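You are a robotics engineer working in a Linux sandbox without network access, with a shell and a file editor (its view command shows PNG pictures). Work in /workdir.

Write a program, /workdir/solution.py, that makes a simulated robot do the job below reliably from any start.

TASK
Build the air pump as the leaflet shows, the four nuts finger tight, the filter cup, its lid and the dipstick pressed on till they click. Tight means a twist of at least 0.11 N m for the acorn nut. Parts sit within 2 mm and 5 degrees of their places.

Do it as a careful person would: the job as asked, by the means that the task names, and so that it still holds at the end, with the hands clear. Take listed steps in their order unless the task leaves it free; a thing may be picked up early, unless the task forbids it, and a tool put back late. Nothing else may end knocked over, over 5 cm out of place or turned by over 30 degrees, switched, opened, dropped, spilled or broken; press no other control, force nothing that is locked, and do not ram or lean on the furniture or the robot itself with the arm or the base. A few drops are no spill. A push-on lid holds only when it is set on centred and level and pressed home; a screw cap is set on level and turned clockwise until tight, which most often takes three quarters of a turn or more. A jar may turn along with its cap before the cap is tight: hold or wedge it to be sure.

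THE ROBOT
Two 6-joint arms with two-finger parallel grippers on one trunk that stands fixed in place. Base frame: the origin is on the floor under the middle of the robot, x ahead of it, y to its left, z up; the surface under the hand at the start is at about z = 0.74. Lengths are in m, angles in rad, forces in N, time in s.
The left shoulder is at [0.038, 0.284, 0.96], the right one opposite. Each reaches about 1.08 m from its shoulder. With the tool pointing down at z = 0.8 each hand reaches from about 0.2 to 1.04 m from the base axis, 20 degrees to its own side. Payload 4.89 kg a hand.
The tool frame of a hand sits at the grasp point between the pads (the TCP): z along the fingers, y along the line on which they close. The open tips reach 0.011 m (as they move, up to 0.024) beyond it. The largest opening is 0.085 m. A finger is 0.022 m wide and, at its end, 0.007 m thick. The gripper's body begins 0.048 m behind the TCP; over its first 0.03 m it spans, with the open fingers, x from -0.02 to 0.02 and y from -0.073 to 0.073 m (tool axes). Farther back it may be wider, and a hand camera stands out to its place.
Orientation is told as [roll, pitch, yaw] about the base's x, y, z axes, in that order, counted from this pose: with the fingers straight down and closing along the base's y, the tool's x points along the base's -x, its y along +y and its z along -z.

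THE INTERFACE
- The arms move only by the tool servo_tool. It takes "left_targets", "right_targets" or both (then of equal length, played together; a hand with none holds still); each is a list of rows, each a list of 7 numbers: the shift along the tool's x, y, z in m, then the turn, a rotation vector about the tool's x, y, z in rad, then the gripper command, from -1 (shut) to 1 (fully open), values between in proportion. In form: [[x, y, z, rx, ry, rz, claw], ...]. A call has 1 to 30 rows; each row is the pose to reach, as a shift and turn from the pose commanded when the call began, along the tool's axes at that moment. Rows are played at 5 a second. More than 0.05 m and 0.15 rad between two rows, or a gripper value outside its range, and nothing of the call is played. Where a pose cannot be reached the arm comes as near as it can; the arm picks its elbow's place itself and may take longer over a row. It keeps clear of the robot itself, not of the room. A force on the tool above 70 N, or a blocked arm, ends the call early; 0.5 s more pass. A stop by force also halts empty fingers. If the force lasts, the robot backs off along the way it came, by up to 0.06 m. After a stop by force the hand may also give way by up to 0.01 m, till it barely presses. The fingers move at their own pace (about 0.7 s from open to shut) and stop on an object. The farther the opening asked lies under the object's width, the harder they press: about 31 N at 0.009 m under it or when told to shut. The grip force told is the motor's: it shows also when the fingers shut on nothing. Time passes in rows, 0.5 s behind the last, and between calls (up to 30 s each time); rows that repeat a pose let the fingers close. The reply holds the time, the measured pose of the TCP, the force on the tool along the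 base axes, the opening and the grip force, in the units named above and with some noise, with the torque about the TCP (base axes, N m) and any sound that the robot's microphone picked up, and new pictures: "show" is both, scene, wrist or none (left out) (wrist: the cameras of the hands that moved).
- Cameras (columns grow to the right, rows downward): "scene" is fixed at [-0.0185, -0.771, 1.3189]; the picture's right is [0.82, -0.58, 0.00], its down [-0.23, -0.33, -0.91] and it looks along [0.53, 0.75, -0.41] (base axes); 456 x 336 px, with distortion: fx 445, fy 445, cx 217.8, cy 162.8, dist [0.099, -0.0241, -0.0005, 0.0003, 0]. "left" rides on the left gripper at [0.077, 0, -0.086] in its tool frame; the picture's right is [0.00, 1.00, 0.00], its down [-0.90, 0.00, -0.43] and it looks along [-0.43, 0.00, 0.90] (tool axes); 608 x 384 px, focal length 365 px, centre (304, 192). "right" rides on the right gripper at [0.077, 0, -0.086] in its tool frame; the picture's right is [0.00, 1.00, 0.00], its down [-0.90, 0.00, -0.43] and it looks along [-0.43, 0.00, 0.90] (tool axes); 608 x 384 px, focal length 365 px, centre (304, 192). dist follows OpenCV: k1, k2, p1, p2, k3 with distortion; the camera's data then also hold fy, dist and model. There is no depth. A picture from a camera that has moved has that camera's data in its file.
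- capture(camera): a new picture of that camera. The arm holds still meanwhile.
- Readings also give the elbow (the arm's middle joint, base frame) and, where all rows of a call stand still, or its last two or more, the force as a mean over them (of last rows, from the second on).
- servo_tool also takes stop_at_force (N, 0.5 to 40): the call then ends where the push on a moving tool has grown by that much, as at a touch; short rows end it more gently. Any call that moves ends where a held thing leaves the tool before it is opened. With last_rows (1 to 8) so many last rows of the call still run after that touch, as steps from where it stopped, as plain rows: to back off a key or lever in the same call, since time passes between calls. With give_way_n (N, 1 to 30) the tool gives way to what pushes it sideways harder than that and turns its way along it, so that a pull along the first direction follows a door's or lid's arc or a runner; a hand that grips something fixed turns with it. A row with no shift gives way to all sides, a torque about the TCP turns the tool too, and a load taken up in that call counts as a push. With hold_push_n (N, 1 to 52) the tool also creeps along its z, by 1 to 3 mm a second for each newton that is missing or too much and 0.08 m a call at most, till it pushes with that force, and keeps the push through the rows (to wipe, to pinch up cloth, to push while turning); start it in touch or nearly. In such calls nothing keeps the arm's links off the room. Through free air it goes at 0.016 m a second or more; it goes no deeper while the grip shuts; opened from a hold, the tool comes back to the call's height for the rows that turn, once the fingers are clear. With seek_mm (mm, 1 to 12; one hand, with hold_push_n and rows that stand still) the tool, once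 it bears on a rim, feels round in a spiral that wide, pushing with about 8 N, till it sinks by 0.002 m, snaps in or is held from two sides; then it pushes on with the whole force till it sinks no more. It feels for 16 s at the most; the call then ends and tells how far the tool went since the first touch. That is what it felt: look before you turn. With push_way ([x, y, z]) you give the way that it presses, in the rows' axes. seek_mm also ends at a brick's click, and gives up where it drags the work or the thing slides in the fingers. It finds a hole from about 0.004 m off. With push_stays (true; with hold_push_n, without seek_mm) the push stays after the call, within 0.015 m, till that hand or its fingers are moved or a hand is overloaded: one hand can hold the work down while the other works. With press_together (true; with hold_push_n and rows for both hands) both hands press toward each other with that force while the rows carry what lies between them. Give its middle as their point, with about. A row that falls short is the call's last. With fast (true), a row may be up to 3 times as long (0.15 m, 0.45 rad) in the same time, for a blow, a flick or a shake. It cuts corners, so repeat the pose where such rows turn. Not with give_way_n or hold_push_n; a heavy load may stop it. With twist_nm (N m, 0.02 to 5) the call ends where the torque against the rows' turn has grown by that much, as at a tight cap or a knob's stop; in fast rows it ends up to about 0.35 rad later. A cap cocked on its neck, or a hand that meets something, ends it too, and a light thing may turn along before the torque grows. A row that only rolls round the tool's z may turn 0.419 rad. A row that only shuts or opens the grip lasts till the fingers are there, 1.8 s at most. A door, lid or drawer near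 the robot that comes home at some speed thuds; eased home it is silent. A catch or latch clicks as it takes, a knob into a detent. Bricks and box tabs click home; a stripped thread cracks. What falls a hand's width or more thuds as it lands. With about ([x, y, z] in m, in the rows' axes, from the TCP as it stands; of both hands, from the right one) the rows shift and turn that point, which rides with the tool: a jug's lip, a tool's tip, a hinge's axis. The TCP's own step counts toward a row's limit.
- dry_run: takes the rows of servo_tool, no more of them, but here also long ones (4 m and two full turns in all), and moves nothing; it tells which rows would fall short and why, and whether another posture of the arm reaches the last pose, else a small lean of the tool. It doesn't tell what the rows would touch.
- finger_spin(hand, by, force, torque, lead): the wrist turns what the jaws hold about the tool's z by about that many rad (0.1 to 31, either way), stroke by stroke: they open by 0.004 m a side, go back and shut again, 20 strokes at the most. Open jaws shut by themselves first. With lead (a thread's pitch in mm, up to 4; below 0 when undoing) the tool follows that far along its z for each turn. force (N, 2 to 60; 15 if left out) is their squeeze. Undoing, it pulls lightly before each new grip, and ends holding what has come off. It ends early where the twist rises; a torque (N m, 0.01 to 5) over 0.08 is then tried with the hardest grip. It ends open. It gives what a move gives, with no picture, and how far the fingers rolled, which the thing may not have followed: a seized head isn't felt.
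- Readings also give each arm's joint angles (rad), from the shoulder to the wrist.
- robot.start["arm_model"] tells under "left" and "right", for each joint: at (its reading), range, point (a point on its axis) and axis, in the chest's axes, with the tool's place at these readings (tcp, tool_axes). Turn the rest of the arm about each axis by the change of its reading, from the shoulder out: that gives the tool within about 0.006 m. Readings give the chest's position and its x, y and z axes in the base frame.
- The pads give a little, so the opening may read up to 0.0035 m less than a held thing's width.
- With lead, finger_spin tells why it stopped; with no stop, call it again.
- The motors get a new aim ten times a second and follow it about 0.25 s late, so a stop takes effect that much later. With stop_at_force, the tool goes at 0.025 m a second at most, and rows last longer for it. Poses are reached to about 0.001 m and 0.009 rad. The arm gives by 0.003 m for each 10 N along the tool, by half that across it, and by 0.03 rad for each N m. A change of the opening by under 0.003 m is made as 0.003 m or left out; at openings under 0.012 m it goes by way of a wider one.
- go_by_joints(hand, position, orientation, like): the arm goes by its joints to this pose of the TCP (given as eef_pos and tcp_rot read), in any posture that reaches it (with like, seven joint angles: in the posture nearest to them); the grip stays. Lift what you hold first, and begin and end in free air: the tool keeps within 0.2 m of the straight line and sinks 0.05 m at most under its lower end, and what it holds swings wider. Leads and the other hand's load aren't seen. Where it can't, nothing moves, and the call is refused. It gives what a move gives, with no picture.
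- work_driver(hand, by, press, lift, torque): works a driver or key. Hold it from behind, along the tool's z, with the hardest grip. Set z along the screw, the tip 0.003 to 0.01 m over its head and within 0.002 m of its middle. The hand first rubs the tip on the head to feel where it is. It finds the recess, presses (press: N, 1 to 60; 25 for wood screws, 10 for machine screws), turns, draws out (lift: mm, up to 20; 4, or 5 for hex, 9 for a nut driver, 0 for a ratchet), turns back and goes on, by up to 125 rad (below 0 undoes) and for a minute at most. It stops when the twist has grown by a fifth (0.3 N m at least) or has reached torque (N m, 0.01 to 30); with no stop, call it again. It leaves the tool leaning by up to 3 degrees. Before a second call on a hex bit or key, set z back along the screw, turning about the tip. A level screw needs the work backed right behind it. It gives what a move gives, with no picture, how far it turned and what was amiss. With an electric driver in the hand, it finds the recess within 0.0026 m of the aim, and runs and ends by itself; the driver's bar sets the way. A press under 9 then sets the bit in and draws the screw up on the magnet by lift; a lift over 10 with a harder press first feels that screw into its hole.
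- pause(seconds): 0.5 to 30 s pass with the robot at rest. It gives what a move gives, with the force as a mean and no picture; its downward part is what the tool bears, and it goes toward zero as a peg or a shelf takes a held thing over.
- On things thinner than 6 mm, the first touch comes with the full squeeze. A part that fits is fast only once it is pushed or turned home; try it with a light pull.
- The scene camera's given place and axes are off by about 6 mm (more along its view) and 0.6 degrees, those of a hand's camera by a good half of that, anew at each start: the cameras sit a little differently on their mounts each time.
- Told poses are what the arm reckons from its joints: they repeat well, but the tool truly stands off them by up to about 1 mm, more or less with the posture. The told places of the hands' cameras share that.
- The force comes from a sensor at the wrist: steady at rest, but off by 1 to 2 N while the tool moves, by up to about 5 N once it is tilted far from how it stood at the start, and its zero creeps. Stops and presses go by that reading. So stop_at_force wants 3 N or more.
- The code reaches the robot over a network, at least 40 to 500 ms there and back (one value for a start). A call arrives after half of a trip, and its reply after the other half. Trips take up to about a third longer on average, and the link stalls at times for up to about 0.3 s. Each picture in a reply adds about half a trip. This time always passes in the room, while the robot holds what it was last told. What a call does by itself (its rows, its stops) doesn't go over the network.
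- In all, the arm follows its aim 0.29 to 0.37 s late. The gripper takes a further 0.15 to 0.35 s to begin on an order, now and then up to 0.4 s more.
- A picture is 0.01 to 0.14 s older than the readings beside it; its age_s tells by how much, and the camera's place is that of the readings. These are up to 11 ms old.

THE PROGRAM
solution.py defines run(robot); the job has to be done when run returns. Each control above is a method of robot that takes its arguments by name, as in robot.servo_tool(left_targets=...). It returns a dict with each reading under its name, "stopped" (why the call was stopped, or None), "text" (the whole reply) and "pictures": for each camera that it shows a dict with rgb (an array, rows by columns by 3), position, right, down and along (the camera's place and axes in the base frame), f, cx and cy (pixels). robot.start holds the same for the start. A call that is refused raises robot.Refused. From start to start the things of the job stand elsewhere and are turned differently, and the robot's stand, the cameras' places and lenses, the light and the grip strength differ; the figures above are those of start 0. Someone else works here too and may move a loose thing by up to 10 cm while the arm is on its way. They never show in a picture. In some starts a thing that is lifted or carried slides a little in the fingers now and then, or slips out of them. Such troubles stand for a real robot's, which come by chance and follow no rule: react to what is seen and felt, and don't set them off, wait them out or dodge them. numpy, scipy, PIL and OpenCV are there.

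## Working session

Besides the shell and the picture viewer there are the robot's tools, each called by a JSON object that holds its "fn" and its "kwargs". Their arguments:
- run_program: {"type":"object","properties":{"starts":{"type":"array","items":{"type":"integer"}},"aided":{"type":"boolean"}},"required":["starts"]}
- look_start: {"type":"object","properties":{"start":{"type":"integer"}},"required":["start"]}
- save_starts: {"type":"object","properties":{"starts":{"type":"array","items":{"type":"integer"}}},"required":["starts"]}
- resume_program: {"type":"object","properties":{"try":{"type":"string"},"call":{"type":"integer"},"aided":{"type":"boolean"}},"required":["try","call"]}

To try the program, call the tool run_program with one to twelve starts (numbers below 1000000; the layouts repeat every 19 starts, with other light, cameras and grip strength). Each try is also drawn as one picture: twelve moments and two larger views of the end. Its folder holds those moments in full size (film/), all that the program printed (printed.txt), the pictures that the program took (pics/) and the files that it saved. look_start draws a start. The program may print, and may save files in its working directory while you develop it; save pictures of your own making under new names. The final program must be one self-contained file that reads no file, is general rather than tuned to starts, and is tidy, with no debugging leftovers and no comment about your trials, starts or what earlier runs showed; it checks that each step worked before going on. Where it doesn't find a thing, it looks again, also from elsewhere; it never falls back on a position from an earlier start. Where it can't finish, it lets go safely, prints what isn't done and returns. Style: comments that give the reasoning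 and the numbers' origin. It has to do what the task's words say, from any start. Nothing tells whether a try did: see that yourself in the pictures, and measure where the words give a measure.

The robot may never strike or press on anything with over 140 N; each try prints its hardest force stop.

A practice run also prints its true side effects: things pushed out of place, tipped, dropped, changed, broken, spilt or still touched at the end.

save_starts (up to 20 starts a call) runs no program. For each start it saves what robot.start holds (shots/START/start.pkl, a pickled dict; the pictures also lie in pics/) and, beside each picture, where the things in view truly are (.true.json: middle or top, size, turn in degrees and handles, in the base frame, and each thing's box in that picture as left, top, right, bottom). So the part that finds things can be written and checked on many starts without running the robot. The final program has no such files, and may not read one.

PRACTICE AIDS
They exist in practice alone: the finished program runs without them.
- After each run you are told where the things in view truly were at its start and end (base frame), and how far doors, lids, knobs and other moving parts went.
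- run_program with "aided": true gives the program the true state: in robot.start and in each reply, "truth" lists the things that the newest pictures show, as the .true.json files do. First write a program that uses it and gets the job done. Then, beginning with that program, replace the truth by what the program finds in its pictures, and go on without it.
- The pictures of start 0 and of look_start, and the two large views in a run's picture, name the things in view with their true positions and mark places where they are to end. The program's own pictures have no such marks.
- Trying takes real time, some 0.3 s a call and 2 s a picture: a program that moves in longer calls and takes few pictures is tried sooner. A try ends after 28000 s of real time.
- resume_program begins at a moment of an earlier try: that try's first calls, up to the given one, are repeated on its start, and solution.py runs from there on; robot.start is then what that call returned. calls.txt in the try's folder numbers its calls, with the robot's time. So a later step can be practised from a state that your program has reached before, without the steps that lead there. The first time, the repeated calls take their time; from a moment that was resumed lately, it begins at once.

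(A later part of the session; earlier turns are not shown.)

```bash
cd /workdir && sed -n 216,250p runs/034_start332/log.txt | cut -c1-220; echo ......; sed -n 179,276p runs/034_start331/log.txt | cut -c1-200
```

```text
  930.9 ===== acorn nut calls 304
  930.9 choose left rough straight=False cost 7.8 open 34 pick [78.  63.1 28.8] side40 lean18 place [-144.    18.2   28.8] side146 lean18 [10.6s]
  958.8 update #75 [64.8 62.8  7. ] yaw-106 tilt90.0 score 0.81 truth - 
  958.8 choose left rough straight=False cost 7.2 open 34 pick [78.1 63.2 28.8] side40 lean18 place [-144.    18.1   28.8] side146 lean18 [7.7s]
  979.9 update #76 [64.7 63.   6.9] yaw-106 tilt90.0 score 0.78 truth - 
  981.4 settle left [-0.   0.2 -0.3] 
  983.4 feel False by 13.1 -> [78.  63.4 28.9] F[-0.5  0.1 -0.7] 
  985.1 grip ask 4.0 gap 22.0 force 34 
  986.5 note left stopped=stopped in row 1 (left hand): the held thing left the tool; the commanded pose is now the measured one heard=None rolled=None at [78.1 63.6 53.8] gap 3.0 
  987.9 ease F[-1.1  0.5 -1.4] at [78.1 63.6 53.9] 
  989.6 grip ask 9.0 gap 8.0 force 0 
  991.1 recover ok 
  991.1 trace from [78.1 63.6 53.9]
 1001.6 recognise #[77, 78] acorn nut [62.1 32.6  7. ] yaw29 tilt90.0 0.58 truth - 
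 1001.6 trace False 
 1001.6 choose right  straight=False cost 1.9 open 28 pick [-147.4 -135.8   27.5] side-179 lean0 place [-140.  -135.    27.5] side90 lean0 [2.0s]
 1019.8 update #79 [-137.7 -135.5    7. ] yaw91 tilt90.0 score 0.66 truth - 
 1019.8 choose right  straight=False cost 1.3 open 28 pick [-147.2 -135.6   27.5] side-179 lean0 place [-140.  -135.    27.5] side90 lean0 [2.0s]
 1028.2 update #80 [-138.1 -135.7    6.9] yaw91 tilt90.0 score 0.71 truth - 
 1029.9 settle left [0.2 0.2 0.2] 
 1031.8 feel False by 14.0 -> [-147.3 -135.9   26.6] F[-0.2  0.8  1. ] 
 1033.5 grip ask 4.0 gap 16.0 force 34 
 1040.5 in_fingers #81 moved(tool) [-0.2 -0.  -0.2] rot [ 0.  1. -0.] support 0.70 (was 0.60) truth - 
 1042.2 settle left [0.  0.5 0.2] 
 1044.4 feel True by 20.0 -> [-140.3 -134.8   26.2] F[0.  0.6 1.4] 
 1046.1 grip ask 23.0 gap 23.2 force 0 
 1047.4 put_down [-140.  -144.5    7. ] yaw-0 tilt90.0 
 1047.4 choose right  straight=False cost 7.7 open 28 pick [-140.  -123.5   27.1] side90 lean36 place [-127.1 -150.3   21. ] side130 lean54 [1.6s]
 1054.3 update #82 [-140.5 -144.9    7. ] yaw1 tilt90.0 score 0.78 truth - 
 1054.3 choose right  straight=False cost 7.7 open 28 pick [-140.7 -124.    27.1] side91 lean36 place [-127.1 -150.3   21. ] side130 lean54 [1.0s]
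 1061.5 update #83 [-140.3 -144.8    6.6] yaw1 tilt90.0 score 0.73 truth - 
 1065.8 settle left [ 0.2 -0.3  0.8] 
 1067.7 feel False by 13.3 -> [-140.2 -124.    26.6] F[-0.3 -1.7  1.8] 
 1069.2 feel True by 2.5 -> [-140.1 -123.8   25.5] F[-0.7 -2.1  2.2] 
 1071.2 grip ask 4.0 gap 16.0 force 34 
......
  563.0 ===== washer calls 255
  563.0 choose left pinch straight=False cost 5.6 open 23 pick [  43.7 -204.2   35.1] side90 lean8 place [  44.  -189.    45.1] side90 lean8 [2.1s]
  568.9 update #64 [  43.9 -210.5    9. ] yaw0 tilt0.0 score 0.91 truth - 
  568.9 choose left pinch straight=False cost 5.6 open 23 pick [  43.9 -204.5   35.1] side90 lean8 place [  44.  -189.    45.1] side90 lean8 [1.9s]
  577.0 update #65 [  43.8 -210.6    9. ] yaw0 tilt0.0 score 0.90 truth - 
  580.8 settle left [-0.3 -0.1  0.4] 
  583.2 feel True by 8.4 -> [  43.3 -204.7   33.8] F[-0.3 -0.5  0.3] 
  585.2 play {'hold_push_n': 4} F[-1.2  0.7  4.3] at [  43.4 -204.6   33.8] left joints allow a turn about the tool's z of: [2.094, -3.84] 
  587.1 grip ask 6.8 gap 12.0 force 34 
  591.1 note left stopped=stopped in row 1 (left hand): the force on the tool passed its limit at 70 N (the readings are from after the stop); the commanded pose is now the measured one heard=None rol
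  592.3 ease F[ 3.3 -3.4 -3.3] at [  45. -205.   38.] 
  593.5 note left stopped=stopped in row 2 (left hand): the held thing left the tool; the commanded pose is now the measured one heard=None rolled=None at [  43.8 -204.1   79.2] gap 6.9 
  593.5   ! recover Mishap the left hand was stopped: stopped in row 2 (left hand): the held thing left the tool; the commanded pose is now the measured one
  594.6 ease F[ 0.2  0.  -1.1] at [  43.9 -204.1   79.2] 
  595.9 grip ask 12.9 gap 12.9 force 0 
  597.0 recover ok 
  597.0 trace from [  43.9 -204.1   79.2]
  600.6 recognise #[66] washer [  45.  -209.7    9. ] yaw0 tilt0.0 0.95 truth - 
  600.6 trace False 
  600.6 choose left pinch straight=False cost 5.7 open 23 pick [  40.8 -214.    35.1] side-135 lean8 place [  39.8 -199.2   45.1] side-135 lean8 [1.9s]
  605.7 update #67 [  45.3 -210.1    9. ] yaw0 tilt0.0 score 0.92 truth - 
  605.7 choose left pinch straight=False cost 5.7 open 23 pick [  41.1 -214.3   35.1] side-135 lean8 place [  39.8 -199.2   45.1] side-135 lean8 [1.9s]
  616.2 update #68 [  45.5 -209.8    9.1] yaw0 tilt0.0 score 0.91 truth - 
  618.2 settle left [ 0.1 -0.5  0.7] 
  620.5 feel True by 8.4 -> [  40.9 -213.9   34. ] F[ 0.  -0.1  0.4] 
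  622.5 play {'hold_push_n': 4} F[-1.3  0.6  4.5] at [  40.9 -214.    34. ] left joints allow a turn about the tool's z of: [4.363, -1.571] | stops so far: 1, the hardest at 70 N 
  624.0 grip ask 6.8 gap 0.0 force 1 
  625.1 ease F[ 0.6 -0.7  6.5] at [  41.4 -214.7   36. ] 
  627.3 grip ask 12.0 gap 12.0 force 0 
  628.4 recover ok 
  628.4 choose left pinch straight=False cost 5.7 open 23 pick [  41.2 -214.    35.2] side45 lean8 place [  39.8 -199.2   45.1] side45 lean8 [2.0s]
  634.3 update #69 [  44.2 -209.7    9. ] yaw0 tilt0.0 score 0.88 truth - 
  634.3 choose left pinch straight=False cost 5.7 open 23 pick [  39.9 -214.    35.1] side45 lean8 place [  39.8 -199.2   45.1] side45 lean8 [1.9s]
  646.9 update #70 [  44.1 -209.6    9. ] yaw0 tilt0.0 score 0.83 truth - 
  647.9 settle left [ 0.1  0.2 -0.3] 
  650.5 feel True by 8.4 -> [  39.9 -213.9   34. ] F[0.1 0.  0.7] 
  652.5 play {'hold_push_n': 4} F[-0.4  0.2  2.7] at [  40.  -213.9   34. ] left joints allow a turn about the tool's z of: [1.222, -4.712] | stops so far: 1, the hardest at 70 N 
  654.0 grip ask 6.8 gap 6.3 force 0 
  657.1 ease F[-0.3  0.7  5.5] at [  40.5 -213.8   36.5] 
  658.9 grip ask 12.3 gap 12.3 force 0 
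  660.0 recover ok 
  660.0 choose left pinch straight=False cost 5.8 open 23 pick [  44.1 -203.6   35.1] side-90 lean8 place [  44.  -189.    45.1] side-90 lean8 [2.3s]
  666.8 update #71 [  43.1 -209.8    9. ] yaw0 tilt0.0 score 0.88 truth - 
  666.8 choose left pinch straight=False cost 5.8 open 23 pick [  43.1 -203.8   35.1] side-90 lean8 place [  44.  -189.    45.1] side-90 lean8 [2.3s]
  681.6 update #72 [  43.5 -209.6    9.1] yaw0 tilt0.0 score 0.86 truth - 
  683.6 settle left [-0.   0.3  0.3] 
  686.2 feel True by 8.4 -> [  43.2 -203.6   33.9] F[-0.3 -0.3  0.5] 
  688.1 play {'hold_push_n': 4} F[-0.6  0.1  2.5] at [  43.2 -203.6   33.9] left joints allow a turn about the tool's z of: [5.236, -0.698] | stops so far: 1, the hardest at 70 N 
  690.5 grip ask 6.8 gap 12.0 force 34 
  694.5 note left stopped=stopped in row 1 (left hand): the force on the tool passed its limit at 70 N (the readings are from after the stop); the commanded pose is now the measured one heard=None rol
  695.7 ease F[ 2.7 -3.2 -1.2] at [  45.2 -203.6   38.9] 
  696.9 note left stopped=stopped in row 2 (left hand): the held thing left the tool; the commanded pose is now the measured one heard=None rolled=None at [  44.5 -202.9   79.8] gap 7.5 
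  696.9   ! recover Mishap the left hand was stopped: stopped in row 2 (left hand): the held thing left the tool; the commanded pose is now the measured one
  698.0 ease F[ 0.2  0.  -0.5] at [  44.9 -202.9   79.6] 
  699.3 grip ask 13.5 gap 13.5 force 0 
  700.4 recover ok 
  700.4 trace from [  44.9 -202.9   79.6]
  704.0 recognise #[73] washer [  45.9 -209.6    9. ] yaw0 tilt0.0 0.96 truth - 
  704.0 trace False 
  704.0 choose right pinch straight=False cost 6.2 open 23 pick [  42.9 -214.8   35.1] side-120 lean8 place [  41.  -200.2   45.1] side-120 lean8 [2.1s]
  724.9 update #74 [  45.5 -210.     9. ] yaw0 tilt0.0 score 0.89 truth - 
  724.9 choose right pinch straight=False cost 5.6 open 23 pick [  41.3 -214.2   35.1] side-135 lean8 place [  39.8 -199.2   45.1] side-135 lean8 [2.0s]
  731.6 update #75 [  45.7 -209.7    9.1] yaw0 tilt0.0 score 0.85 truth - 
  732.6 settle left [0.3 0.3 0.5] 
  735.0 feel True by 8.4 -> [  40.7 -214.5   34.2] F[0.4 0.8 1.7] 
  736.9 play {'hold_push_n': 4} F[-0.2  0.4  3.8] at [  40.7 -214.5   34.1] right joints allow a turn about the tool's z of: [3.491, -2.443] | stops so far: 2, the hardest at 70 N 
  742.7 grip ask 6.8 gap 7.2 force 0 
  745.9 ease F[-0.3  0.1  4.1] at [  41.7 -214.1   36.5] 
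  747.2 grip ask 13.2 gap 13.5 force 0 
  748.3 recover ok 
  748.3 choose right pinch straight=False cost 5.6 open 23 pick [  44.2 -215.5   35.2] side-105 lean8 place [  42.5 -200.8   45.1] side-105 lean8 [2.2s]
  754.2 update #76 [  44.5 -209.6    9. ] yaw0 tilt0.0 score 0.83 truth - 
  754.2 choose right pinch straight=False cost 5.6 open 23 pick [  43.  -215.4   35.1] side-105 lean8 place [  42.5 -200.8   45.1] side-105 lean8 [3.9s]
  762.1 update #77 [  44.7 -209.3    9.1] yaw0 tilt0.0 score 0.86 truth - 
  764.1 settle left [-0.2 -0.4 -0. ] 
  766.7 feel True by 8.4 -> [  43.1 -215.9   34.1] F[0.7 0.6 1.8] 
  768.6 play {'hold_push_n': 4} F[0.4 0.5 4.3] at [  43.1 -215.9   34.1] right joints allow a turn about the tool's z of: [4.014, -1.92] | stops so far: 2, the hardest at 70 N 
  770.3 grip ask 6.8 gap 16.8 force 33 
  776.9 in_fingers #78 moved(tool) [-0.1 -0.1 -0. ] rot [ 0.  -0.2  0. ] support 0.76 (was 0.74) truth - 
  777.9 settle left [-0.3  0.1  0.7] 
  779.8 feel True by 20.0 -> [  42.4 -201.4   44.4] F[1.1 0.8 1.9] 
  781.1 grip ask 23.8 gap 24.0 force 0 
  782.0 put_down [  44. -195.   19.] yaw-0 tilt0.0 
  782.0 choose right  straight=True cost 1.2 open 29 pick [  44. -195.   37.] side-165 lean0 place [-19.5  31.  207.5] side-150 lean0 [1.0s]
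  786.0 update #79 [  44.2 -195.5   19. ] yaw-0 tilt0.0 score 0.88 truth - 
  786.0 choose right  straight=True cost 1.2 open 29 pick [  44.2 -195.5   37. ] side-165 lean0 place [-19.5  31.  207.5] side-150 lean0 [1.0s]
  792.1 update #80 [  44.4 -195.4   19.1] yaw-0 tilt0.0 score 0.87 truth - 
  793.1 settle left [0.1 0.1 0.4] 
  794.4 feel False by 11.0 -> [  44.1 -195.5   37.5] F[0.2 0.3 1.5] 
  795.7 grip ask 6.8 gap 16.8 force 38 
  804.0 bring at [-19.7  30.9 225.8] side-150 lean0 [2.0s]
  805.1 in_fingers #81 moved(tool) [-0.2  0.  -0. ] rot [ 0.  -0.3 -0. ] support 0.67 (was 0.62) truth - 
  806.2 settle left [-0.1 -0.1  0.2] 
  807.9 feel False by 19.2 -> [-19.8  31.  207.3] F[0.7 0.4 3.2] 
  807.9 lower True lacking -0.6 goal over seat 6.0 
  809.3 grip ask 23.8 gap 23.1 force 0 
  813.0 seen_on #82 off [-0.1 -0.5  0.9] tilt 0.1 seat:truth - 
  813.0 ===== acorn nut calls 372
```

```bash
cd /workdir && cat src/b_arm.py
```

```text
# ---------------------------------------------------------------------------------------------
# The arms
# ---------------------------------------------------------------------------------------------
OPEN = 0.085
# Link lengths of robot.start["arm_model"]: upper arm, forearm, the wrist's side offset, the link
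# between the wrist joints, and from the last of them to the TCP.
UPPER_ARM, FOREARM, WRIST_OFFSET, WRIST_LINK, TOOL_LENGTH = 0.425, 0.392, 0.134, 0.1, 0.242
GIVE = 0.0003       # m a newton by which the arm yields along the tool; half of that across it
# The joint ranges, less a margin that also keeps the elbow and the wrist from lying straight.
# Where they are narrower still, dry_run tells that the arm would meet itself or the trunk beyond them.
JOINT_RANGES = [(-2.0, 1.02), (-0.6, 1.9), (0.2, 2.76), (-1.1, 3.95), (0.3, 2.52), (-3.02, 3.02)]
# The hand camera's nominal place in the tool frame; its columns are right, down and along.
CAMERA_MOUNT = pose((0.0768, 0, -0.0866), turn(y=-25.45 * DEG) @ turn(z=90 * DEG))


def tip_reach(gap):
    """How far the finger tips stand beyond the TCP: each swings on a link 57.5 mm long."""
    return np.sqrt(0.0575 ** 2 - (gap / 2 - 0.0057) ** 2) - 0.033


@functools.lru_cache(maxsize=64)
def gripper_balls(gap):
    """The hand in the tool frame, in groups. The radii are the safety margins."""
    g, tip = gap / MM / 2, tip_reach(gap) / MM
    finger = np.vstack([box_balls((-11, 11), (g, g + 7.5), (tip - 38, tip), 7.6, 0.3),
                        box_balls((-8, 8), (g + 14, g + 14), (tip - 38, tip - 7), 8, 1)])
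    links = np.vstack([box_balls((-19, 19), (g, g + 22), (tip - 42, tip - 42), 13, 3),
                       box_balls((-19, 19), (g + 33, g + 33), (tip - 52, tip - 52), 10, 4),
                       box_balls((-19, 19), (47 + 0.6 * g,) * 2, (-60, -60), 10, 5),
                       box_balls((-19, 19), (60 + 0.25 * g,) * 2, (-95, -75), 10, 5)])
    inner = [rod_balls(np.array([x, 12.7, -77]) * MM, np.array([x, g + 7, tip - 44]) * MM, 6.5 * MM, 7)[2:]
             for x in (-14, 0, 14)]
    links, mirror = np.vstack([links, *inner]), np.array([1, -1, 1, 1])
    body = np.vstack([box_balls((-20, 20), (-40, 40), (-85, -63), 14, 6),
                      box_balls((-54, -35), (-18, 18), (-119, -84), 12, 7),     # the box opposite the camera
                      box_balls((66, 98), (-22, 22), (-114, -84), 12, 7),       # the camera
                      rod_balls((0.04, 0, -0.125), (0.07, 0, -0.11), 0.02, 3),  # its bracket
                      rod_balls((0, 0, -0.12), (0, 0, -0.26), 0.047, 7)])
    return [np.vstack([finger, finger * mirror]), np.vstack([links, links * mirror]), body]


class Arm:
    """One arm: its kinematics, its commanded pose and its moves."""

    def __init__(self, robot, name):
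        self.robot, self.name = robot, name
        self.side = 1 if name == "left" else -1
        # The left arm is the right one's mirror image, so one set of formulas serves both.
        self.mirror = np.diag([1.0, -self.side, 1.0, 1.0])
        shoulder = np.add(robot.start["chest position"], robot.start["arm_model"][name]["point"][0])
        self.shoulder = apply(self.mirror, shoulder)
        self.reply = robot.start
        self.offset = np.zeros(3)      # added to its readings, so that both arms agree on the pump's place
        self.mount = CAMERA_MOUNT
        self.aim = self.measured
        self.opening = self.gap
        self.sureness = 0              # free moves since the commanded pose was last unknown
        self.load = None               # balls round the held part, in the tool frame
        self.unloaded = np.zeros(3)
        self.bound_for = self.aim      # the goal of its last travel
        self.shunned = []              # goals that led to a mishap
        self.clicks = 0                # how many were heard in its moves

    def reading(self, what):
        return self.reply[f"{self.name}_{what}"]

    @property
    def measured(self):
        axes = Rotation.from_euler("xyz", self.reading("tcp_rot")).as_matrix() @ DOWNWARD
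        return pose(self.offset + self.reading("eef_pos"), axes)

    @property
    def gap(self):
        return self.reading("finger_gap")

    @property
    def hand(self):
        """Groups of balls round the hand and what it holds."""
        return gripper_balls(self.opening) + ([] if self.load is None else [self.load])

    def joints(self, tool, margin=0.0):
        """The six joint angles for a tool pose, elbow up, or None where it is out of reach."""
        tool = self.mirror @ tool @ self.mirror
        wrist = tool[:3, 3] - TOOL_LENGTH * tool[:3, 2] - self.shoulder
        radius = math.hypot(wrist[0], wrist[1])
        if radius < WRIST_OFFSET + 0.08:
            return None
        pan = bearing(wrist) - math.asin(WRIST_OFFSET / radius)
        out, across = (np.array([heading(pan), heading(pan + np.pi / 2)]) @ tool[:3, :3]).tolist()
        pitch = math.atan2(-out[2], -tool[2, 2])
        link = [math.cos(pitch) * out[axis] - math.sin(pitch) * tool[2, axis] for axis in (0, 1)]
        far = math.sqrt(radius ** 2 - WRIST_OFFSET ** 2) - WRIST_LINK * math.cos(pitch)
        high = wrist[2] + WRIST_LINK * math.sin(pitch)
        bend = (far ** 2 + high ** 2 - UPPER_ARM ** 2 - FOREARM ** 2) / (2 * UPPER_ARM * FOREARM)
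        if abs(bend) >= 1:
            return None
        elbow = math.acos(bend)
        lift = math.atan2(far, high) - math.atan2(FOREARM * math.sin(elbow), UPPER_ARM + FOREARM * bend)
        angles = (pan, lift, elbow, lift + elbow - pitch, math.acos(max(-1, min(1, across[2]))),
                  math.atan2(link[1], -link[0]))
        inside = all(low + margin < angle < high - margin for angle, (low, high) in zip(angles, JOINT_RANGES))
        return np.array(angles) if inside else None

    def forward(self, angles):
        """The tool pose at these joint angles, and balls round the forearm and the wrist."""
        pan, lift, elbow, tilt, swing, roll = angles
        out, across = heading(pan), heading(pan + np.pi / 2)

        def limb(angle):
            return math.sin(angle) * out + math.cos(angle) * UP

        pitch = lift + elbow - tilt
        link = limb(pitch + np.pi / 2)
        z = math.cos(swing) * across - math.sin(swing) * limb(pitch)
        third = -math.cos(swing) * limb(pitch) - math.sin(swing) * across
        x, y = -math.cos(roll) * link - math.sin(roll) * third, math.sin(roll) * link - math.cos(roll) * third
        bend = self.shoulder + UPPER_ARM * limb(lift)
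        end = bend + FOREARM * limb(lift + elbow)
        first = end + WRIST_OFFSET * across
        second = first + WRIST_LINK * link
        tool = pose(second + TOOL_LENGTH * z, np.array([x, y, z]).T)
        # The housing at the forearm's end stands out by 7 cm from the joint's axis.
        balls = np.vstack([rod_balls(bend, end, 0.06, 8),
                           rod_balls(end - 0.015 * across, end + 0.015 * across, 0.076, 2),
                           rod_balls(end + 0.06 * across, first, 0.06, 3),
                           rod_balls(first - 0.02 * link, second, 0.055, 4)])
        return self.mirror @ tool @ self.mirror, moved_balls(self.mirror, balls)

    def clearance(self, tool, hand, solids):
        """The least gap of the hand (groups of balls) and the arm to the solids; -1 if out of reach."""
        angles = self.joints(tool)
        if angles is None:
            return -1.0
        links = self.forward(angles)[1]
        # The hand must not fold back onto its own forearm either.
        body = apply(tool, [(0, 0, 0), (0, 0, -0.08), (0.08, 0, -0.1)])
        least = 1.0 if np.linalg.norm(body[:, None] - links[:10, :3], axis=2).min() > 0.12 else -1.0
        for balls in [moved_balls(tool, group) for group in hand] + [links]:
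            least = min(least, solids.clearance(balls))
            if least < -0.01:
                break
        return least

    def strain(self, tool, start=None):
        """How awkward a pose is: 0 with a level wrist and a well bent elbow.

        It is more where things went wrong before, and after a long roll from the joint angles `start`.
        """
        angles = self.joints(tool, 0.08)     # the margin leaves room for small moves from there
        if angles is None:
            return np.inf
        pan, lift, elbow, tilt, swing, roll = angles.tolist()
        tried = sum(math.dist(tool[:3, 3], other[:3, 3]) < 0.08 and np.linalg.norm(tool - other) < 0.6
                    for other in self.shunned)
        if tried > 2:
            return np.inf
        return ((lift + elbow - tilt) ** 2 + 0.5 * (swing - np.pi / 2) ** 2 + 0.03 * roll ** 2
                + 2 * max(0.0, 0.8 - elbow, pan - 0.7) + max(0.0, elbow - 2.4) + 4 * tried
                + (0 if start is None else 0.25 * abs(roll - start[5])))

    def escape(self, end, height, hand, solids):
        """The corners of a free way up to a height: upright, along the fingers, with a step aside or slanting off."""
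        def free(a, b):
            return all(self.clearance(tool, hand, solids) > least for tool in line(a, b, 0.018)[1:])

        rise = height - end[2, 3]
        if rise < MM:
            return [end]
        least = min(0.003, self.clearance(end, hand, solids) - 0.002)
        ways = [UP, -end[:3, 2] / max(0.4, -end[2, 2])]
        sides = [heading(side) for side in np.arange(8) * np.pi / 4]
        for first in [min(rise, 0.03) * way for way in ways] + [0.005 * UP + 0.035 * side for side in sides]:
            bend = shifted(end, first)
            for second in ways + [UP + 0.4 * side for side in sides] if free(end, bend) else ():
                top = shifted(bend, max(0, rise - first[2]) * second)
                if self.clearance(top, hand, solids) > 0.01 and free(bend, top):
                    return [end, bend, top]
        return None

    def path(self, start, goal, solids):
        """Legs of free poses from the start to the goal: direct if that is clear, else up, across and down."""
        def room(tool):
            return self.clearance(tool, hand, solids)

        def across(a, b):
            """A way by the joints. It keeps 12 mm off, but near its ends it may be as tight as they are."""
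            first, last = self.joints(a), self.joints(b)
            length = max(np.abs(last - first) * (0.67, 0.5, 0.4, 0.25, 0.25, 0.17)) + 1e-6      # m a rad of each joint
            ends, gone = [(end[:3, 3], room(end) - 0.002) for end in (a, b)], 0.0
            while gone < length:
                tool = self.forward(first + (last - first) * gone / length)[0]
                gap = room(tool)
                if gap < min(0.012, *(least + 0.1 * math.dist(tool[:3, 3], end) for end, least in ends)):
                    return None
                gone += max(0.003, min(gap, 0.025))     # so that not even a stud can pass unseen
            return [self.forward(angles)[0] for angles in np.linspace(first, last, int(length / 0.02) + 2)]

        if self.joints(start) is None or self.joints(goal) is None:
            return None
        hand, (low, high) = self.hand, sorted((start[2, 3], goal[2, 3]))
        heights = [low + rise for rise in (0, 0.04, 0.08, 0.13) if low + rise < high - 0.01]
        heights += [high + rise for rise in (0, 0.015, 0.03, 0.05, 0.08, 0.13, 0.18, 0.24, 0.3, 0.36)
                    if high + rise < low + 0.4]
        for height in heights or [high]:
            up = self.escape(start, height, hand, solids)
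            down = up and self.escape(goal, height, hand, solids)
            over = down and across(up[-1], down[-1])
            if over:
                return [up, over, down[::-1]]
        return None

    def travel(self, goal, solids):
        """Goes to a pose through free air."""
        self.bound_for = goal
        legs = self.path(self.aim, goal, solids)
        if legs is None:
            # Between two awkward postures the way leads by an easy one, high over the bench.
            easy = pose((0.55, 0.25 * self.side, 1.1), DOWNWARD)
            halves = self.path(self.aim, easy, solids), self.path(easy, goal, solids)
            if None in halves:
                self.shunned += [goal] * 2
                raise Mishap(f"the {self.name} hand has no free way")
            legs = halves[0] + halves[1]
        self.move(*rows_of(legs))

    def retreat(self):
        """Rises by 4 cm; where the arm cannot, it goes back to where its last travel ended."""
        above = shifted(self.aim, 0.04 * UP)
        if self.joints(above) is not None:
            self.move(above)
        elif math.dist(self.aim[:3, 3], self.bound_for[:3, 3]) < 0.1:
            self.move(self.bound_for)

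    def play(self, poses, **options):
        """Plays up to 30 poses as one call and keeps track of the commanded pose."""
        back = inverse(self.aim)
        claw = float(np.clip(2 * self.opening / OPEN - 1, -1, 1))
        rows = [[*map(float, (back @ tool)[:3, 3]), *map(float, rotation_vector((back @ tool)[:3, :3])), claw]
                for tool in poses]
        self.note(self.robot.servo_tool(**{self.name + "_targets": rows}, **options))
        if not self.reply["stopped"]:
            self.aim = poses[-1]
            return False
        # After a stop the commanded pose lies on the rows' line, as far along as the tool got.
        passed = [tool for a, b in zip([self.aim] + poses, poses) for tool in line(a, b, 0.2 * MM, 0.002)]
        here = self.measured
        self.aim = min(passed, key=lambda tool: np.linalg.norm(tool[:3, 3] - here[:3, 3])
                       + 0.01 * np.linalg.norm(tool[:3, :3] - here[:3, :3]))
        return True

    def note(self, reply):
        self.reply = reply
        self.clicks += any(sound in str(reply.get("heard")) for sound in ("snap", "click"))

    def move(self, *poses, step=0.04):
        """Straight moves that are to meet nothing."""
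        rows = [tool for a, b in zip((self.aim,) + poses, poses) for tool in line(a, b, step)[1:]]
        # Twenty rows turn by less than half a turn, past which a rotation vector would flip.
        for first in range(0, len(rows), 20):
            if self.play(rows[first:first + 20]):
                self.sureness = 0
                raise Mishap(f"the {self.name} hand was stopped: {self.reply['stopped']}")
        arrived = len(line(self.aim, self.measured, 0.01, 0.06)) == 2
        self.anchor()
        if not arrived:
            raise Mishap(f"the {self.name} hand fell short")

    def anchor(self):
        """Ties the commanded pose to the readings; for free air only, where the arm is not bent.

        The arm comes to rest on a grid of about 1 mm and 9 mrad, so one reading is a poor guess of
        the commanded pose. The readings are averaged, the more the longer nothing has upset it.
        """
        error = inverse(self.aim) @ self.measured
        if np.linalg.norm(error[:3, 3]) > 2.5 * MM or np.linalg.norm(rotation_vector(error[:3, :3])) > 0.02:
            self.sureness = 0
        self.sureness += 1
        self.aim = self.aim @ pose(error[:3, 3] * max(0.25, 1 / self.sureness),
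                                   turn(*rotation_vector(error[:3, :3]) * max(0.1, 1 / self.sureness)))

    def settle(self, goal, within=0.5 * MM):
        """Goes to a pose close by, and tries up to three times for the nearest point of the grid."""
        self.move(goal)
        for _ in range(3):
            error = goal[:3, 3] - self.measured[:3, 3]
            if np.hypot(*error[:2]) < within and abs(error[2]) < 2 * within:
                break
            self.play([shifted(self.aim, 0.8 * error)])

    def feel(self, shift, force, step=4 * MM):
        """Moves in a straight line till the push has grown by `force`; tells whether it did."""
        rows = line(self.aim, shifted(self.aim, shift), step)[1:]
        return any(self.play(rows[first:first + 30], stop_at_force=force) for first in range(0, len(rows), 30))

    def grip(self, opening):
        self.opening = float(np.clip(opening, 0, OPEN))
        self.play([self.aim])

    def force(self):
        """The force on the tool at rest."""
        self.play([self.aim] * 2)
        return np.array(self.reading("mean force"))

    def tare(self):
        """Notes what the sensor reads in free air, as that changes with the load and the hand's tilt."""
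        self.unloaded = self.force()

    def ease(self, least=2.5):
        """Takes back a push of at least so many newtons, so that the hand does not spring when it lets go."""
        for _ in range(4):
            push = self.force() - self.unloaded
            if np.linalg.norm(push) < least:
                break
            along = self.aim[:3, 2]
            self.play([shifted(self.aim, 0.5 * GIVE * (push + (push @ along) * along))])
        # The arm is no longer bent, so it stands where it is told to.
        self.aim, self.sureness = pose(self.measured[:3, 3], self.aim[:3, :3]), 0

    def press(self, force, **options):
        """Pushes straight down with a force; the push stays till it is eased."""
        aim = self.aim
        self.play([aim] * 6, hold_push_n=force, push_way=[float(part) for part in -aim[2, :3]], **options)
        self.aim = aim

    def picture(self):
        """A view from the hand's camera, once the arm has come to rest."""
        self.play([self.aim] * 2, show="wrist")
        return HandView(self.reply["pictures"][self.name], self.measured[:3, 3], self.gap, self.mount)

    def rebase(self, shift):
        self.offset = self.offset + shift
        self.aim = shifted(self.aim, shift)


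def line(a, b, step, swing=0.14):
    """Poses from a to b, both included, no more than `step` and `swing` apart."""
    shift, rotation = b[:3, 3] - a[:3, 3], rotation_vector(a[:3, :3].T @ b[:3, :3])
    count = max(1, int(np.ceil(max(np.linalg.norm(shift) / step, np.linalg.norm(rotation) / swing))))
    return [pose(a[:3, 3] + share * shift, a[:3, :3] @ turn(*share * rotation))
            for share in np.linspace(0, 1, count + 1)]


def rows_of(legs):
    """The poses to play for a path, as few as the rows' limits allow."""
    corners = []
    for leg in legs:
        corners.append(leg[0])      # the lagging arm would cut the corner, so it is given a row's time here
        for before, tool in zip(leg, leg[1:]):
            if len(line(corners[-1], tool, 0.04)) > 2 and before is not corners[-1]:
                corners.append(before)
        corners += leg[1:][-1:]
    return [tool for a, b in zip(corners, corners[1:]) for tool in line(a, b, 0.04)[1:]]
```

```bash
cd /workdir && cat src/e_bench.py | sed -n 1,200p; cat dev/off.py; cat src/d_parts.py | sed -n 1,177p
```

```text
# ---------------------------------------------------------------------------------------------
# The bench: what stands on it, and how it is found in pictures
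# ---------------------------------------------------------------------------------------------
PEGS = (100, 50, 0, -50)                                    # mm along the strip
RACKS = list(itertools.product((47.5, -47.5), (57.5, -57.5)))     # mm on the board
RAILS = [(x, y + side) for x, y in RACKS for side in (27, -27)]
SURE = 0.45         # true parts score 0.6 to 0.95, the best false matches about 0.3
WARY = 0.65         # but a grey part that may lie any way fits many a corner and shadow by up to 0.6


class Agreement:
    """How well a flat outline agrees with an overhead view at each spot, turned its best way."""

    def __init__(self, mosaic, face, yaws):
        self.mosaic = mosaic
        maps = np.array([mosaic.scan(face, pose(mosaic.eye - FAR * UP, turn(z=yaw))) for yaw in yaws])
        self.scores, self.yaws = maps.max(0), np.array(yaws)[maps.argmax(0)]

    def best(self, most, weight):
        return [pose(self.mosaic.on_level((column, row), self.mosaic.eye[2] - FAR), turn(z=self.yaws[row, column]))
                for column, row in peaks(self.scores * weight, 0.12, 9, most)]


class Bench:
    def __init__(self, pump):
        self.pump = pump
        self.height = pump[2, 3]
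        self.loose, self.built = [], []
        self.fallen = set()         # the kinds of which a part may have tumbled
        self.wary = True            # till a lost part is not to be found otherwise
        self.board = self.strip = None
        self.fixed = [block(pump, (-600, 900), (-1500, 1500), (-50, 0)),           # the bench top
                      block(pump, (-68, 46), (-70, 70), (0, 6.5)),                 # base plate
                      block(pump, (-37, 37), (-50, 50), (0, DECK), 12),            # crankcase
                      block(pump, (-12, 12), (-56, 56), (25, 60)),                 # its plugs
                      block(pump, (30, 52), (-12, 12), (46, 70)),                  # hub
                      block(pump @ pose((0, 0, 58.1 * MM), turn(y=np.pi / 2)), (-55, 55), (-55, 55), (50, 66), 55),
                      post(pump, TUBE, 0, 11, (0, TUBE_TOP)), post(pump, 0, 0, 18, (DECK, 135)),
                      *(post(pump, x, y, 4, (DECK, STUD_TOP)) for x, y in STUDS)]
        # Until they are measured, all that may stand beside and behind the pump is kept clear of.
        self.fittings = [block(pump, (-260, 90), (-700, 520), (0, 70)), block(pump, (90, 500), (-1200, 520), (0, 280))]

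    def solids(self, without=(), loose=True, slack=0.0):
        parts = self.built + (self.loose if loose else [])
        return Solids(self.fixed + self.fittings + solids_of(part for part in parts if part not in without), slack)

    def lacking(self, kind):
        """How many parts of a kind are not accounted for."""
        return kind.count - sum(part.kind is kind for part in self.loose + self.built)

    def behind_flywheel(self, part):
        x, y, _ = self.local(part.waist)
        return x > 66 and abs(y) < 60

    def racks(self, kind):
        """The poses in which a thin part lies raised: a plate on two rails, a washer on one or on a peg."""
        places = [(self.board, x, y, 21) for x, y in (RAILS if kind is WASHER else RACKS)]
        places += [(self.strip, 0, y, 19) for y in PEGS if kind is WASHER]
        return [frame @ pose(np.array(place) * MM) for frame, *place in places]

    def spot(self, x, y, z=0.0):
        return apply(self.pump, np.array([x, y, z]) * MM)

    def local(self, point):
        return apply(inverse(self.pump), point) / MM

    def overhead(self, views, level, pitch):
        """A view from above of all that the arms can reach of the bench, true for a level in mm."""
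        return overhead(views, self.spot(-260, -580), self.spot(260, 560), self.height + level * MM, pitch * MM)

    def measure_fittings(self, views):
        """Finds the plates' board, the washers' strip and the feet of the two leaflet stands."""
        mosaic = self.overhead(views, 9, 2)
        yaws = bearing(self.pump[:, 0]) + np.arange(-12, 13, 2) * DEG
        fittings, frames = [], []
        for width, length in ((170, 220), (48, 250)):
            wood = cv2.blur(mosaic.paint("wood"), (width // 2, length // 2))
            face = flat(slab(width, length, 1, 0))
            for board in frames:        # it would hold the strip's outline too
                wood[mosaic.outline(Shape([prism(slab(190, 240, 1, 0), 1)]), board) > 0] = 0
            found = Agreement(mosaic, face, yaws).best(1, (wood / max(wood.max(), 0.3)) ** 6)
            if not found:
                return False
            frame = shifted(fit(face, found[0], [mosaic], (0.005, 0.005, 0, 0, 0, 0.02)), -9 * MM * UP)
            x, y = width / 2 + 1.5, length / 2 + 1.5       # its place is found to about a millimetre
            fittings.append(block(frame, (-x, x), (-y, y), (0, 9)))
            frames.append(frame)
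        # The board carries two rails for each plate, the strip four pegs for the washers and a tube.
        self.board, self.strip = frames
        fittings += [block(self.board, (x - 15, x + 15), (y - 3.5, y + 3.5), (0, 21)) for x, y in RAILS]
        fittings += [post(self.strip, 0, y, 6, (0, 19)) for y in PEGS] + [post(self.strip, 0, -100, 10.5, (0, 66))]
        mosaic = self.overhead(views, 0, 2)
        # The pump's leaflet leans back by 28 degrees.
        foot = self.stand_foot(mosaic, 235)
        fittings.append(block(foot @ pose(axes=turn(y=28 * DEG)), (-2, 200), (-220, 220), (-30, 305)))
        # The one beside it shows its back: a thin foot, two ribs, and the sheet leaning over them.
        foot = self.stand_foot(mosaic, -220)
        fittings += [block(foot, (-2, 200), (-215, 215), (0, 4)),
                     block(foot @ pose((0.038, 0, 0.27), turn(y=-30 * DEG)), (-8, 12), (-220, 220), (-320, 6))]
        fittings += [block(foot @ pose(axes=turn(y=15 * DEG)), (7, 100), (y - 8, y + 8), (0, 230)) for y in (125, -125)]
        # Farther to the right stands another kit.
        self.fittings = fittings + [block(self.pump, (-230, 500), (-1200, -600), (0, 120)),
                                    block(self.pump, (90, 500), (-1200, -560), (0, 280))]
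        return True

    def stand_foot(self, mosaic, y):
        """The clearest straight edge, 420 mm long, behind the row of fittings; as a pose at its middle."""
        along = np.arange(-245, 246, 5)[:, None] * MM
        yaws = bearing(self.pump[:, 0]) + np.arange(-14, 14.1, 0.4)[:, None] * DEG
        lines = np.array([along * heading(yaw + np.pi / 2) for yaw in yaws[:, 0]])
        feet = []
        for x in range(84, 230):
            points = self.spot(x, y) + lines
            cosine, sine = (sample(field, mosaic.pixels(points)) for field in mosaic.grain)
            scores = cv2.blur(cosine * np.cos(2 * yaws) - sine * np.sin(2 * yaws), (85, 1))[:, 42:-42]
            line_number, middle = np.unravel_index(scores.argmax(), scores.shape)
            feet.append((scores.max(), pose(points[line_number, 42 + middle], turn(z=yaws[line_number, 0]))))
        # A printed frame runs just behind the edge, so the nearest of the clear lines counts. If
        # there is none, the stand is taken to be as near as it could stand.
        clear = 0.9 * max(0.55, *(score for score, _ in feet))
        return next((foot for score, foot in feet if score > clear), pose(self.spot(84, y), self.pump[:3, :3]))

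    def good_views(self, kind, frame, views, solids):
        """The three nearest views that show most of a part."""
        low, high = kind.shape.corners.min(0), kind.shape.corners.max(0)
        spread = [(0, 0, 1), (1, 1, 1), (1, -1, 1), (-1, 1, 1), (-1, -1, 1)]
        probes = apply(frame, (low + high) / 2 + 0.35 * (high - low) * spread)
        chosen = []
        for view in sorted(views, key=lambda view: np.linalg.norm(view.eye - probes[0])):
            shown = sample(view.free, view.pixels(probes)) > 0.5
            if shown.sum() >= 4 and (shown & ~solids.hide(view.eye, probes)).sum() >= 4 and len(chosen) < 3:
                chosen.append(view)
        return chosen

    def recognise(self, views, kinds, known=(), levels=None):
        """The parts of these kinds that the views show, apart from the known ones."""
        solids, maps = self.solids(loose=False), {}
        found = list(known)
        for attempt in range(3):
            wanted = [kind for kind in kinds if attempt < len(levels or kind.levels)
                      and sum(part.kind is kind for part in found + self.built) < kind.count]
            guesses, supports = [], Solids(self.fixed + self.fittings + solids_of(found + self.built))
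            for kind in wanted:
                level = (levels or kind.levels)[attempt]
                starts = list(self.by_face(kind, views, level, maps)) if kind.face else []
                if not kind.face or kind is CYLINDER and kind in self.fallen:
                    starts += self.by_colour(kind, views, level, solids)
                for frames in starts:
                    x, y, _ = self.local(frames[0][:3, 3])
                    on_bench = -260 < x < 230 and abs(y) < 580
                    if not on_bench or any(clash(Part(kind, frames[0]), part) for part in found):
                        continue
                    seen = self.good_views(kind, frames[0], views, solids)
                    if seen:
                        slant = 0.1 if kind.face else 0     # but for the first, the guesses of a flat part are tilted
                        first = max((fitted(kind, frame, seen[:1], slant * (frame is not frames[0]))
                                     for frame in frames), key=score_of)
                        if first.score > 0.3:
                            guesses.append(self.measure(kind, first.frame, seen, supports))
            # Washers come last, as the bright ring in the filter cup looks just like one.
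            for part in sorted(guesses, key=lambda part: (part.kind is WASHER) - part.score):
                grey = part.kind.paint in ("steel", "metal", "dark grey")
                if (part.score > (WARY if grey and self.wary and part.kind in self.fallen else SURE)
                        and solids.distances(part.waist[None]).min() > -1.5 * MM        # not one printed on a leaflet
                        and not any(clash(part, other) for other in found + self.built)
                        and sum(other.kind is part.kind for other in found + self.built) < part.kind.count):
                    found.append(part)
        return found[len(known):]

    def measure(self, kind, frame, views, supports):
        """A loose part from a pose near the true one, which may have it the wrong way round."""
        def evidence(part):
            # Both ways have much the same outline, so what counts is how much more they explain.
            matches = [view.match(kind.shape, part.frame, 1.0)[2:] for view in views]
            edges = sum((distinct * np.exp(-0.5 * off ** 2) - 0.35).sum() for off, distinct in matches)
            if kind in (INTAKE_VALVE, OUTLET_VALVE) and part.frame[2, 2] > 0.8:
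                return edges + (100 if shows_vents(part.frame, views) else -100)
            if kind is HEAD:
                nipple = apply(part.frame, np.linspace((0, -44, 11.5), (0, -56, 11.5), 7) * MM)
                return edges + 100 * sum(sample(view.paint("brass"), view.pixels(nipple)).mean() for view in views)
            return edges

        fallen = kind in self.fallen
        part = locate(kind, frame, views, supports, fallen)
        flips = [pose(axes=turn(z=np.pi))] if kind.turns == 1 else []
        if fallen and any(rest[2, 2] < -0.5 for rest in kind.tumbles):
            flips.append(pose(kind.shape.bodies[0][:, 2].max() * UP, turn(y=np.pi)))
        for flip in flips:
            part = max(part, locate(kind, part.frame @ flip, views, supports, fallen), key=evidence)
        return part

    def by_face(self, kind, views, level, maps):
        """Lists of likely poses, one for each spot where the kind's flat outline seems to be."""
        pitch = 2 if kind.width > 30 else 1
        top = 6 * round((level + kind.shape.bodies[0][:, 2].max() / MM) / 6)
        if (kind.face, top) not in maps:
            yaws = np.arange(0, np.pi, 6 * DEG) if kind.turns else [0.0]
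            maps[kind.face, top] = Agreement(self.overhead(views, top, pitch), kind.face, yaws)
        agreement = maps[kind.face, top]
        coloured = cv2.blur(agreement.mosaic.paint(kind.paint), (int(kind.width / pitch),) * 2)
"""offline access to the pictures of a logged run"""
from env import *
K={k.name:k for k in KINDS}
def pics_of(d):
    f=open(d+'pics.pkl','rb'); P=[]
    while True:
        try: p=pickle.load(f)
        except (EOFError,pickle.UnpicklingError): return P
        P+=p if isinstance(p,list) else [p]
def run_of(name):
    d='/workdir/runs/%s/'%name; D=pickle.load(open(d+'bench.pkl','rb')); b=Bench(D['pump']); b.fittings=D['fittings']; b.board,b.strip=(shifted(f[0],-4.5*MM*UP) for f in D['fittings'][:2]); b.loose=[Part(K[n],f,s) for n,f,s in D['loose']]
    P=pics_of(d); b.D=D
    class Views:
        def __len__(s): return len(P)
        def __getitem__(s,n):
            p=P[n]; a=D['arms'][p['hand']=='right']; early=p['tag'] in('survey','find_pump') and np.abs(p['mount']-a['mount']).max()>1e-9
            v=HandView(p['pic'],p['position']+(a['offset'] if early else 0),p['gap'],a['mount']).mask_fingers(); v.p=p; v.raw=p['pic']['rgb']; v.number=n; return v
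    return b,P,Views()
def truth_of(p,kind): return [t for t in p['truth'] or [] if kind.name in t['name']]
def save(rows,name='a'): cv2.imwrite('/workdir/v/%s.png'%name,np.clip(rows,0,255).astype(np.uint8)[...,::-1])
def grid(ims,cols):
    ims=list(ims)
    while len(ims)%cols: ims.append(ims[0]*0)
    return np.vstack([np.hstack(ims[i:i+cols]) for i in range(0,len(ims),cols)])
# ---------------------------------------------------------------------------------------------
# The kit. A part's frame is at the middle of its underside, turned as it sits on the pump. The
# pump's frame is on the bench under the piston, with x toward the flywheel.
# ---------------------------------------------------------------------------------------------
STUDS = [(19.5, 31), (-19.5, -31), (19.5, -31), (-19.5, 31)]        # crosswise, as nuts are tightened
DECK, STUD_TOP, TUBE, TUBE_TOP, POCKET, SPIGOT = 84.5, 195.4, -52.3, 61.2, 11.6, 4.0
PUMP = Shape(
    [prism(slab(114, 140.2, 1, 0, x=-11.1), 6.3), lathe((109.4, 50.6), (109.4, 65.9))[:, ::-1] + (0, 0, 58.1)]
    + [lathe((7.7, DECK), (7.7, STUD_TOP - 1.3), (5.2, STUD_TOP), x=x, y=y) for x, y in STUDS],
    rims=[slab(58.1, 82.3, 7.8, DECK), ring(32, 134.8), ring(11.9, TUBE_TOP, TUBE), ring(21.8, TUBE_TOP, TUBE)]
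    + [ring(5.2, STUD_TOP, x, y) for x, y in STUDS]
    + [ring(6.5, 8.6, x, y) for x in (-56.2, 34.1) for y in (60.4, -60.4)],
    screens=[np.vstack([slab(76, 100, 14, 6), slab(76, 100, 14, 76), slab(64, 88, 10, DECK - 0.5)]),
             lathe((36, 100), (36, 134.5)), lathe((21.8, 0), (21.8, TUBE_TOP), x=TUBE)])


def pump_above(height):
    """What there is of the studs and the piston above a height in mm."""
    posts = [(7.7, STUD_TOP, x, y) for x, y in STUDS] + [(36, 134.8, 0, 0)]
    return [Shape([lathe((size, height), (size, top), x=x, y=y)]) for size, top, x, y in posts if top > height]


@dataclasses.dataclass(eq=False)
class Kind:
    name: str
    shape: Shape
    paint: str
    turns: int                  # in how many turns about its axis it is the same; 0 for a round one
    width: float                # mm between the pads, which close along its x
    waist: float                # mm: the height at which the pads take it
    depths: tuple               # mm by which the finger tips may reach past the waist, the best first
    rests: tuple = (UPRIGHT,)   # the ways it is laid out, or stood
    tumbles: tuple = ()         # further ways in which it may lie after a fall
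    count: int = 1
    levels: tuple = (0, 9)      # mm over the bench at which it may rest, the likeliest first
    crosswise: float = None     # mm between pads that close along its y, where that is another grip
    face: Shape = None          # the flat outline by which it is sought, if not by its colour

    @property
    def height(self):
        return self.shape.corners[:, 2].max()

    @property
    def thin(self):
        return self.height < 3 * MM

    def same_turns(self):
        """The turns about its axis that leave it as it is."""
        count = self.turns or 24
        return np.array([pose(axes=turn(z=2 * np.pi * step / count)) for step in range(count)])

    def balls(self):
        return np.vstack([box_balls(x, y, z, 9, 1) for x, y, z, _ in self.boxes()])

    def turned(self, frame, rotation):
        """A pose turned about the part's waist."""
        waist = frame[:3, 2] * self.waist * MM
        return pose(frame[:3, 3] + waist - rotation @ waist, rotation @ frame[:3, :3])

    def levelled(self, frame):
        """The nearest pose in which it can rest on a level top."""
        # Seen from the part, a round one may have any side up.
        spins = (self.same_turns[:, :3, :3] if self.turns
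                 else [turn(z=bearing(frame[2, :3]) + side) for side in (-np.pi / 2, np.pi / 2)])
        ups = np.array([frame[:3, :3] @ spin @ rest[2] for rest in self.rests + self.tumbles for spin in spins])
        up = ups[ups[:, 2].argmax()]
        return self.turned(frame, turn(*unit(np.cross(up, UP)) * angle_between(up, UP)))

    def resting(self, rest, spot, yaw):
        """Its pose when it rests with its waist over a spot of a level surface."""
        axes = turn(z=yaw) @ rest
        waist = axes[:, 2] * self.waist * MM * (1, 1, 0)
        return pose(spot - waist - (self.shape.corners @ axes[2]).min() * UP, axes)

    def boxes(self):
        """Its bodies as ranges in mm with a rounding."""
        for body in self.shape.bodies:
            low, high = body.min(0) / MM, body.max(0) / MM
            radius = np.linalg.norm(body[:, :2] / MM - (low + high)[:2] / 2, axis=1).max()
            yield *zip(low, high), (high - low)[:2].min() / 2 if radius < 0.51 * (high - low)[:2].max() else 0


OVERTURNED = (ON_SIDE, UPSIDE_DOWN)


def flat(*loops):
    return Shape([], loops)


PLATE_FACE = flat(slab(58, 82, 8, 0), *(ring(9.2, 0, x, y) for x, y in STUDS))


def plate(name, paint, thickness, pockets, depths, bores=None, waist=None, extras=(), **more):
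    """A part with the stack's outline and the four holes for the studs.

    `pockets` are the further holes in its top, as diameter and place; `bores` those in its
    underside, where that looks different.
    """
    def holes(others, z):
        return [ring(9.2, z, x, y) for x, y in STUDS] + [ring(size, z, 0, y) for size, y in others]

    shape = Shape([prism(slab(58, 82, 8, 0), thickness), *extras],
                  [slab(58, 82, 8, thickness)] if thickness > 5 else [],
                  holes(pockets, thickness) + (holes(bores, 0) if bores else []))
    return Kind(name, shape, paint, 1 if extras else 2, 58, thickness / 2 if waist is None else waist, depths,
                crosswise=None if extras else 82, face=PLATE_FACE, **more)


def pair(diameter):
    return [(diameter, POCKET), (diameter, -POCKET)]


def valve(name, paint):
    """A short cylinder with a nub on top. Upside down, it may also lie tipped over that."""
    return Kind(name, Shape([lathe((16.7, 0), (16.7, 13.5)), lathe((5, 13.5), (5, 15.7))], [ring(16.7, 13.5)]),
                paint, 0, 16.7, 9.5, (5.5, 3.5, 2), tumbles=(*OVERTURNED, turn(x=-155 * DEG)))


def nut_shape():
    foot, shoulder = ring(16.2, 0, corners=6), ring(16.2, 12.5, corners=6)
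    dome = lathe((13, 12.5), *[(13 * np.cos(angle), 13.5 + 6.5 * np.sin(angle)) for angle in np.linspace(0, 1.4, 5)])
    flats = [[foot[side - 1], foot[side], shoulder[side], shoulder[side - 1]] for side in (0, 2, 4)]
    return Shape([np.vstack([foot, shoulder]), dome], flats)


NIPPLE = [lathe(*steps)[:, [0, 2, 1]] * (1, -1, 1) + (0, 0, 11.5)
          for steps in ([(14, 41), (14, 46)], [(7.5, 46), (7.5, 57.6)])]
RACKED = (21, 9, 0)         # on the board's rails, on the board, on the bench
BASE_GASKET = plate("base gasket", "green", 1.5, [(40.2, 0)], (8.5, 5.5, 3), levels=RACKED)
CYLINDER = plate("finned cylinder", "red", 60, [(44.6, 0)], (12, 4), waist=50, tumbles=(ON_SIDE, turn(y=np.pi / 2)))
COPPER_GASKET = plate("copper gasket", "copper", 2, [(41.2, 0)], (8.5, 5.5, 3), levels=RACKED)
VALVE_PLATE = plate("valve plate", "metal", 8, pair(18.2), (10, 6, 3), pair(12), tumbles=OVERTURNED, levels=RACKED)
INTAKE_VALVE, OUTLET_VALVE = valve("intake valve", "blue"), valve("outlet valve", "brass")
HEAD_GASKET = plate("head gasket", "dark grey", 1.5, pair(19.5), (8.5, 5.5, 3), levels=RACKED)
HEAD = plate("cylinder head", "metal", 26, [], (12, 9, 5, 2), pair(19.5), waist=18, tumbles=OVERTURNED,
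             extras=[lathe((12.2, 26), (12.2, 33.2), y=SPIGOT), *NIPPLE])
WASHER = Kind("washer", Shape([lathe((16.6, 0), (16.6, 1.6))], holes=[ring(9, 1.6)]), "steel", 0, 16.8, 0.8,
              (7.2, 4), count=4, levels=(19, 9, 0), face=flat(ring(16.6, 0), ring(9, 0)))
HALF_WASHER = flat(ring(16.6, 0.8)[[*range(-6, 6), *range(6, -6, -1)]])
NUT = Kind("acorn nut", nut_shape(), "brass", 6, 16.2, 9.5, (6.5, 4, 2.5, 1.5), (ON_SIDE, UPRIGHT),
           count=4, crosswise=14)
CUP = Kind("filter cup", Shape([lathe((43, 0), (43, 10)), lathe((38.6, 10), (38.6, 18.5))],
                               [ring(32.5, 18.5), ring(12, 0)]),
           "black", 0, 43, 6, (5, 3, 1.5), tumbles=OVERTURNED)
ELEMENT = Kind("filter element", Shape([lathe((30, 0), (30, 23))], [ring(30, 23)], [ring(13.5, 23)]),
               "brass", 0, 30, 17, (6, 4, 2), tumbles=(ON_SIDE,))
LID = Kind("filter lid", Shape([lathe((44.8, 0), (44.8, 27.5), (42, 29))], [ring(42, 29), ring(39, 0)]),
           "orange", 0, 44.8, 18, (7, 3), tumbles=OVERTURNED)
DIPSTICK = Kind("dipstick", Shape([lathe((3.8, 0), (3.8, 38.5)), lathe((11.5, 38.5), (11.5, 46)),
                                   lathe((20, 46), (20, 63))]),
                "brass", 0, 20, 55, (9, 6, 3), (ON_SIDE,), (UPSIDE_DOWN,))
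KINDS = [BASE_GASKET, CYLINDER, COPPER_GASKET, VALVE_PLATE, INTAKE_VALVE, OUTLET_VALVE, HEAD_GASKET, HEAD,
         WASHER, NUT, CUP, ELEMENT, LID, DIPSTICK]


@dataclasses.dataclass(eq=False)
class Part:
    kind: Kind
    frame: np.ndarray
    score: float = 0.0

    @property
    def waist(self):
        return apply(self.frame, (0, 0, self.kind.waist * MM))

    @property
    def lying(self):
        return self.frame[2, 2] < 0.5

    @property
    def upturned(self):
        return self.frame[2, 2] < -0.5

    def solids(self):
        return [block(self.frame, *box) for box in self.kind.boxes()]
```

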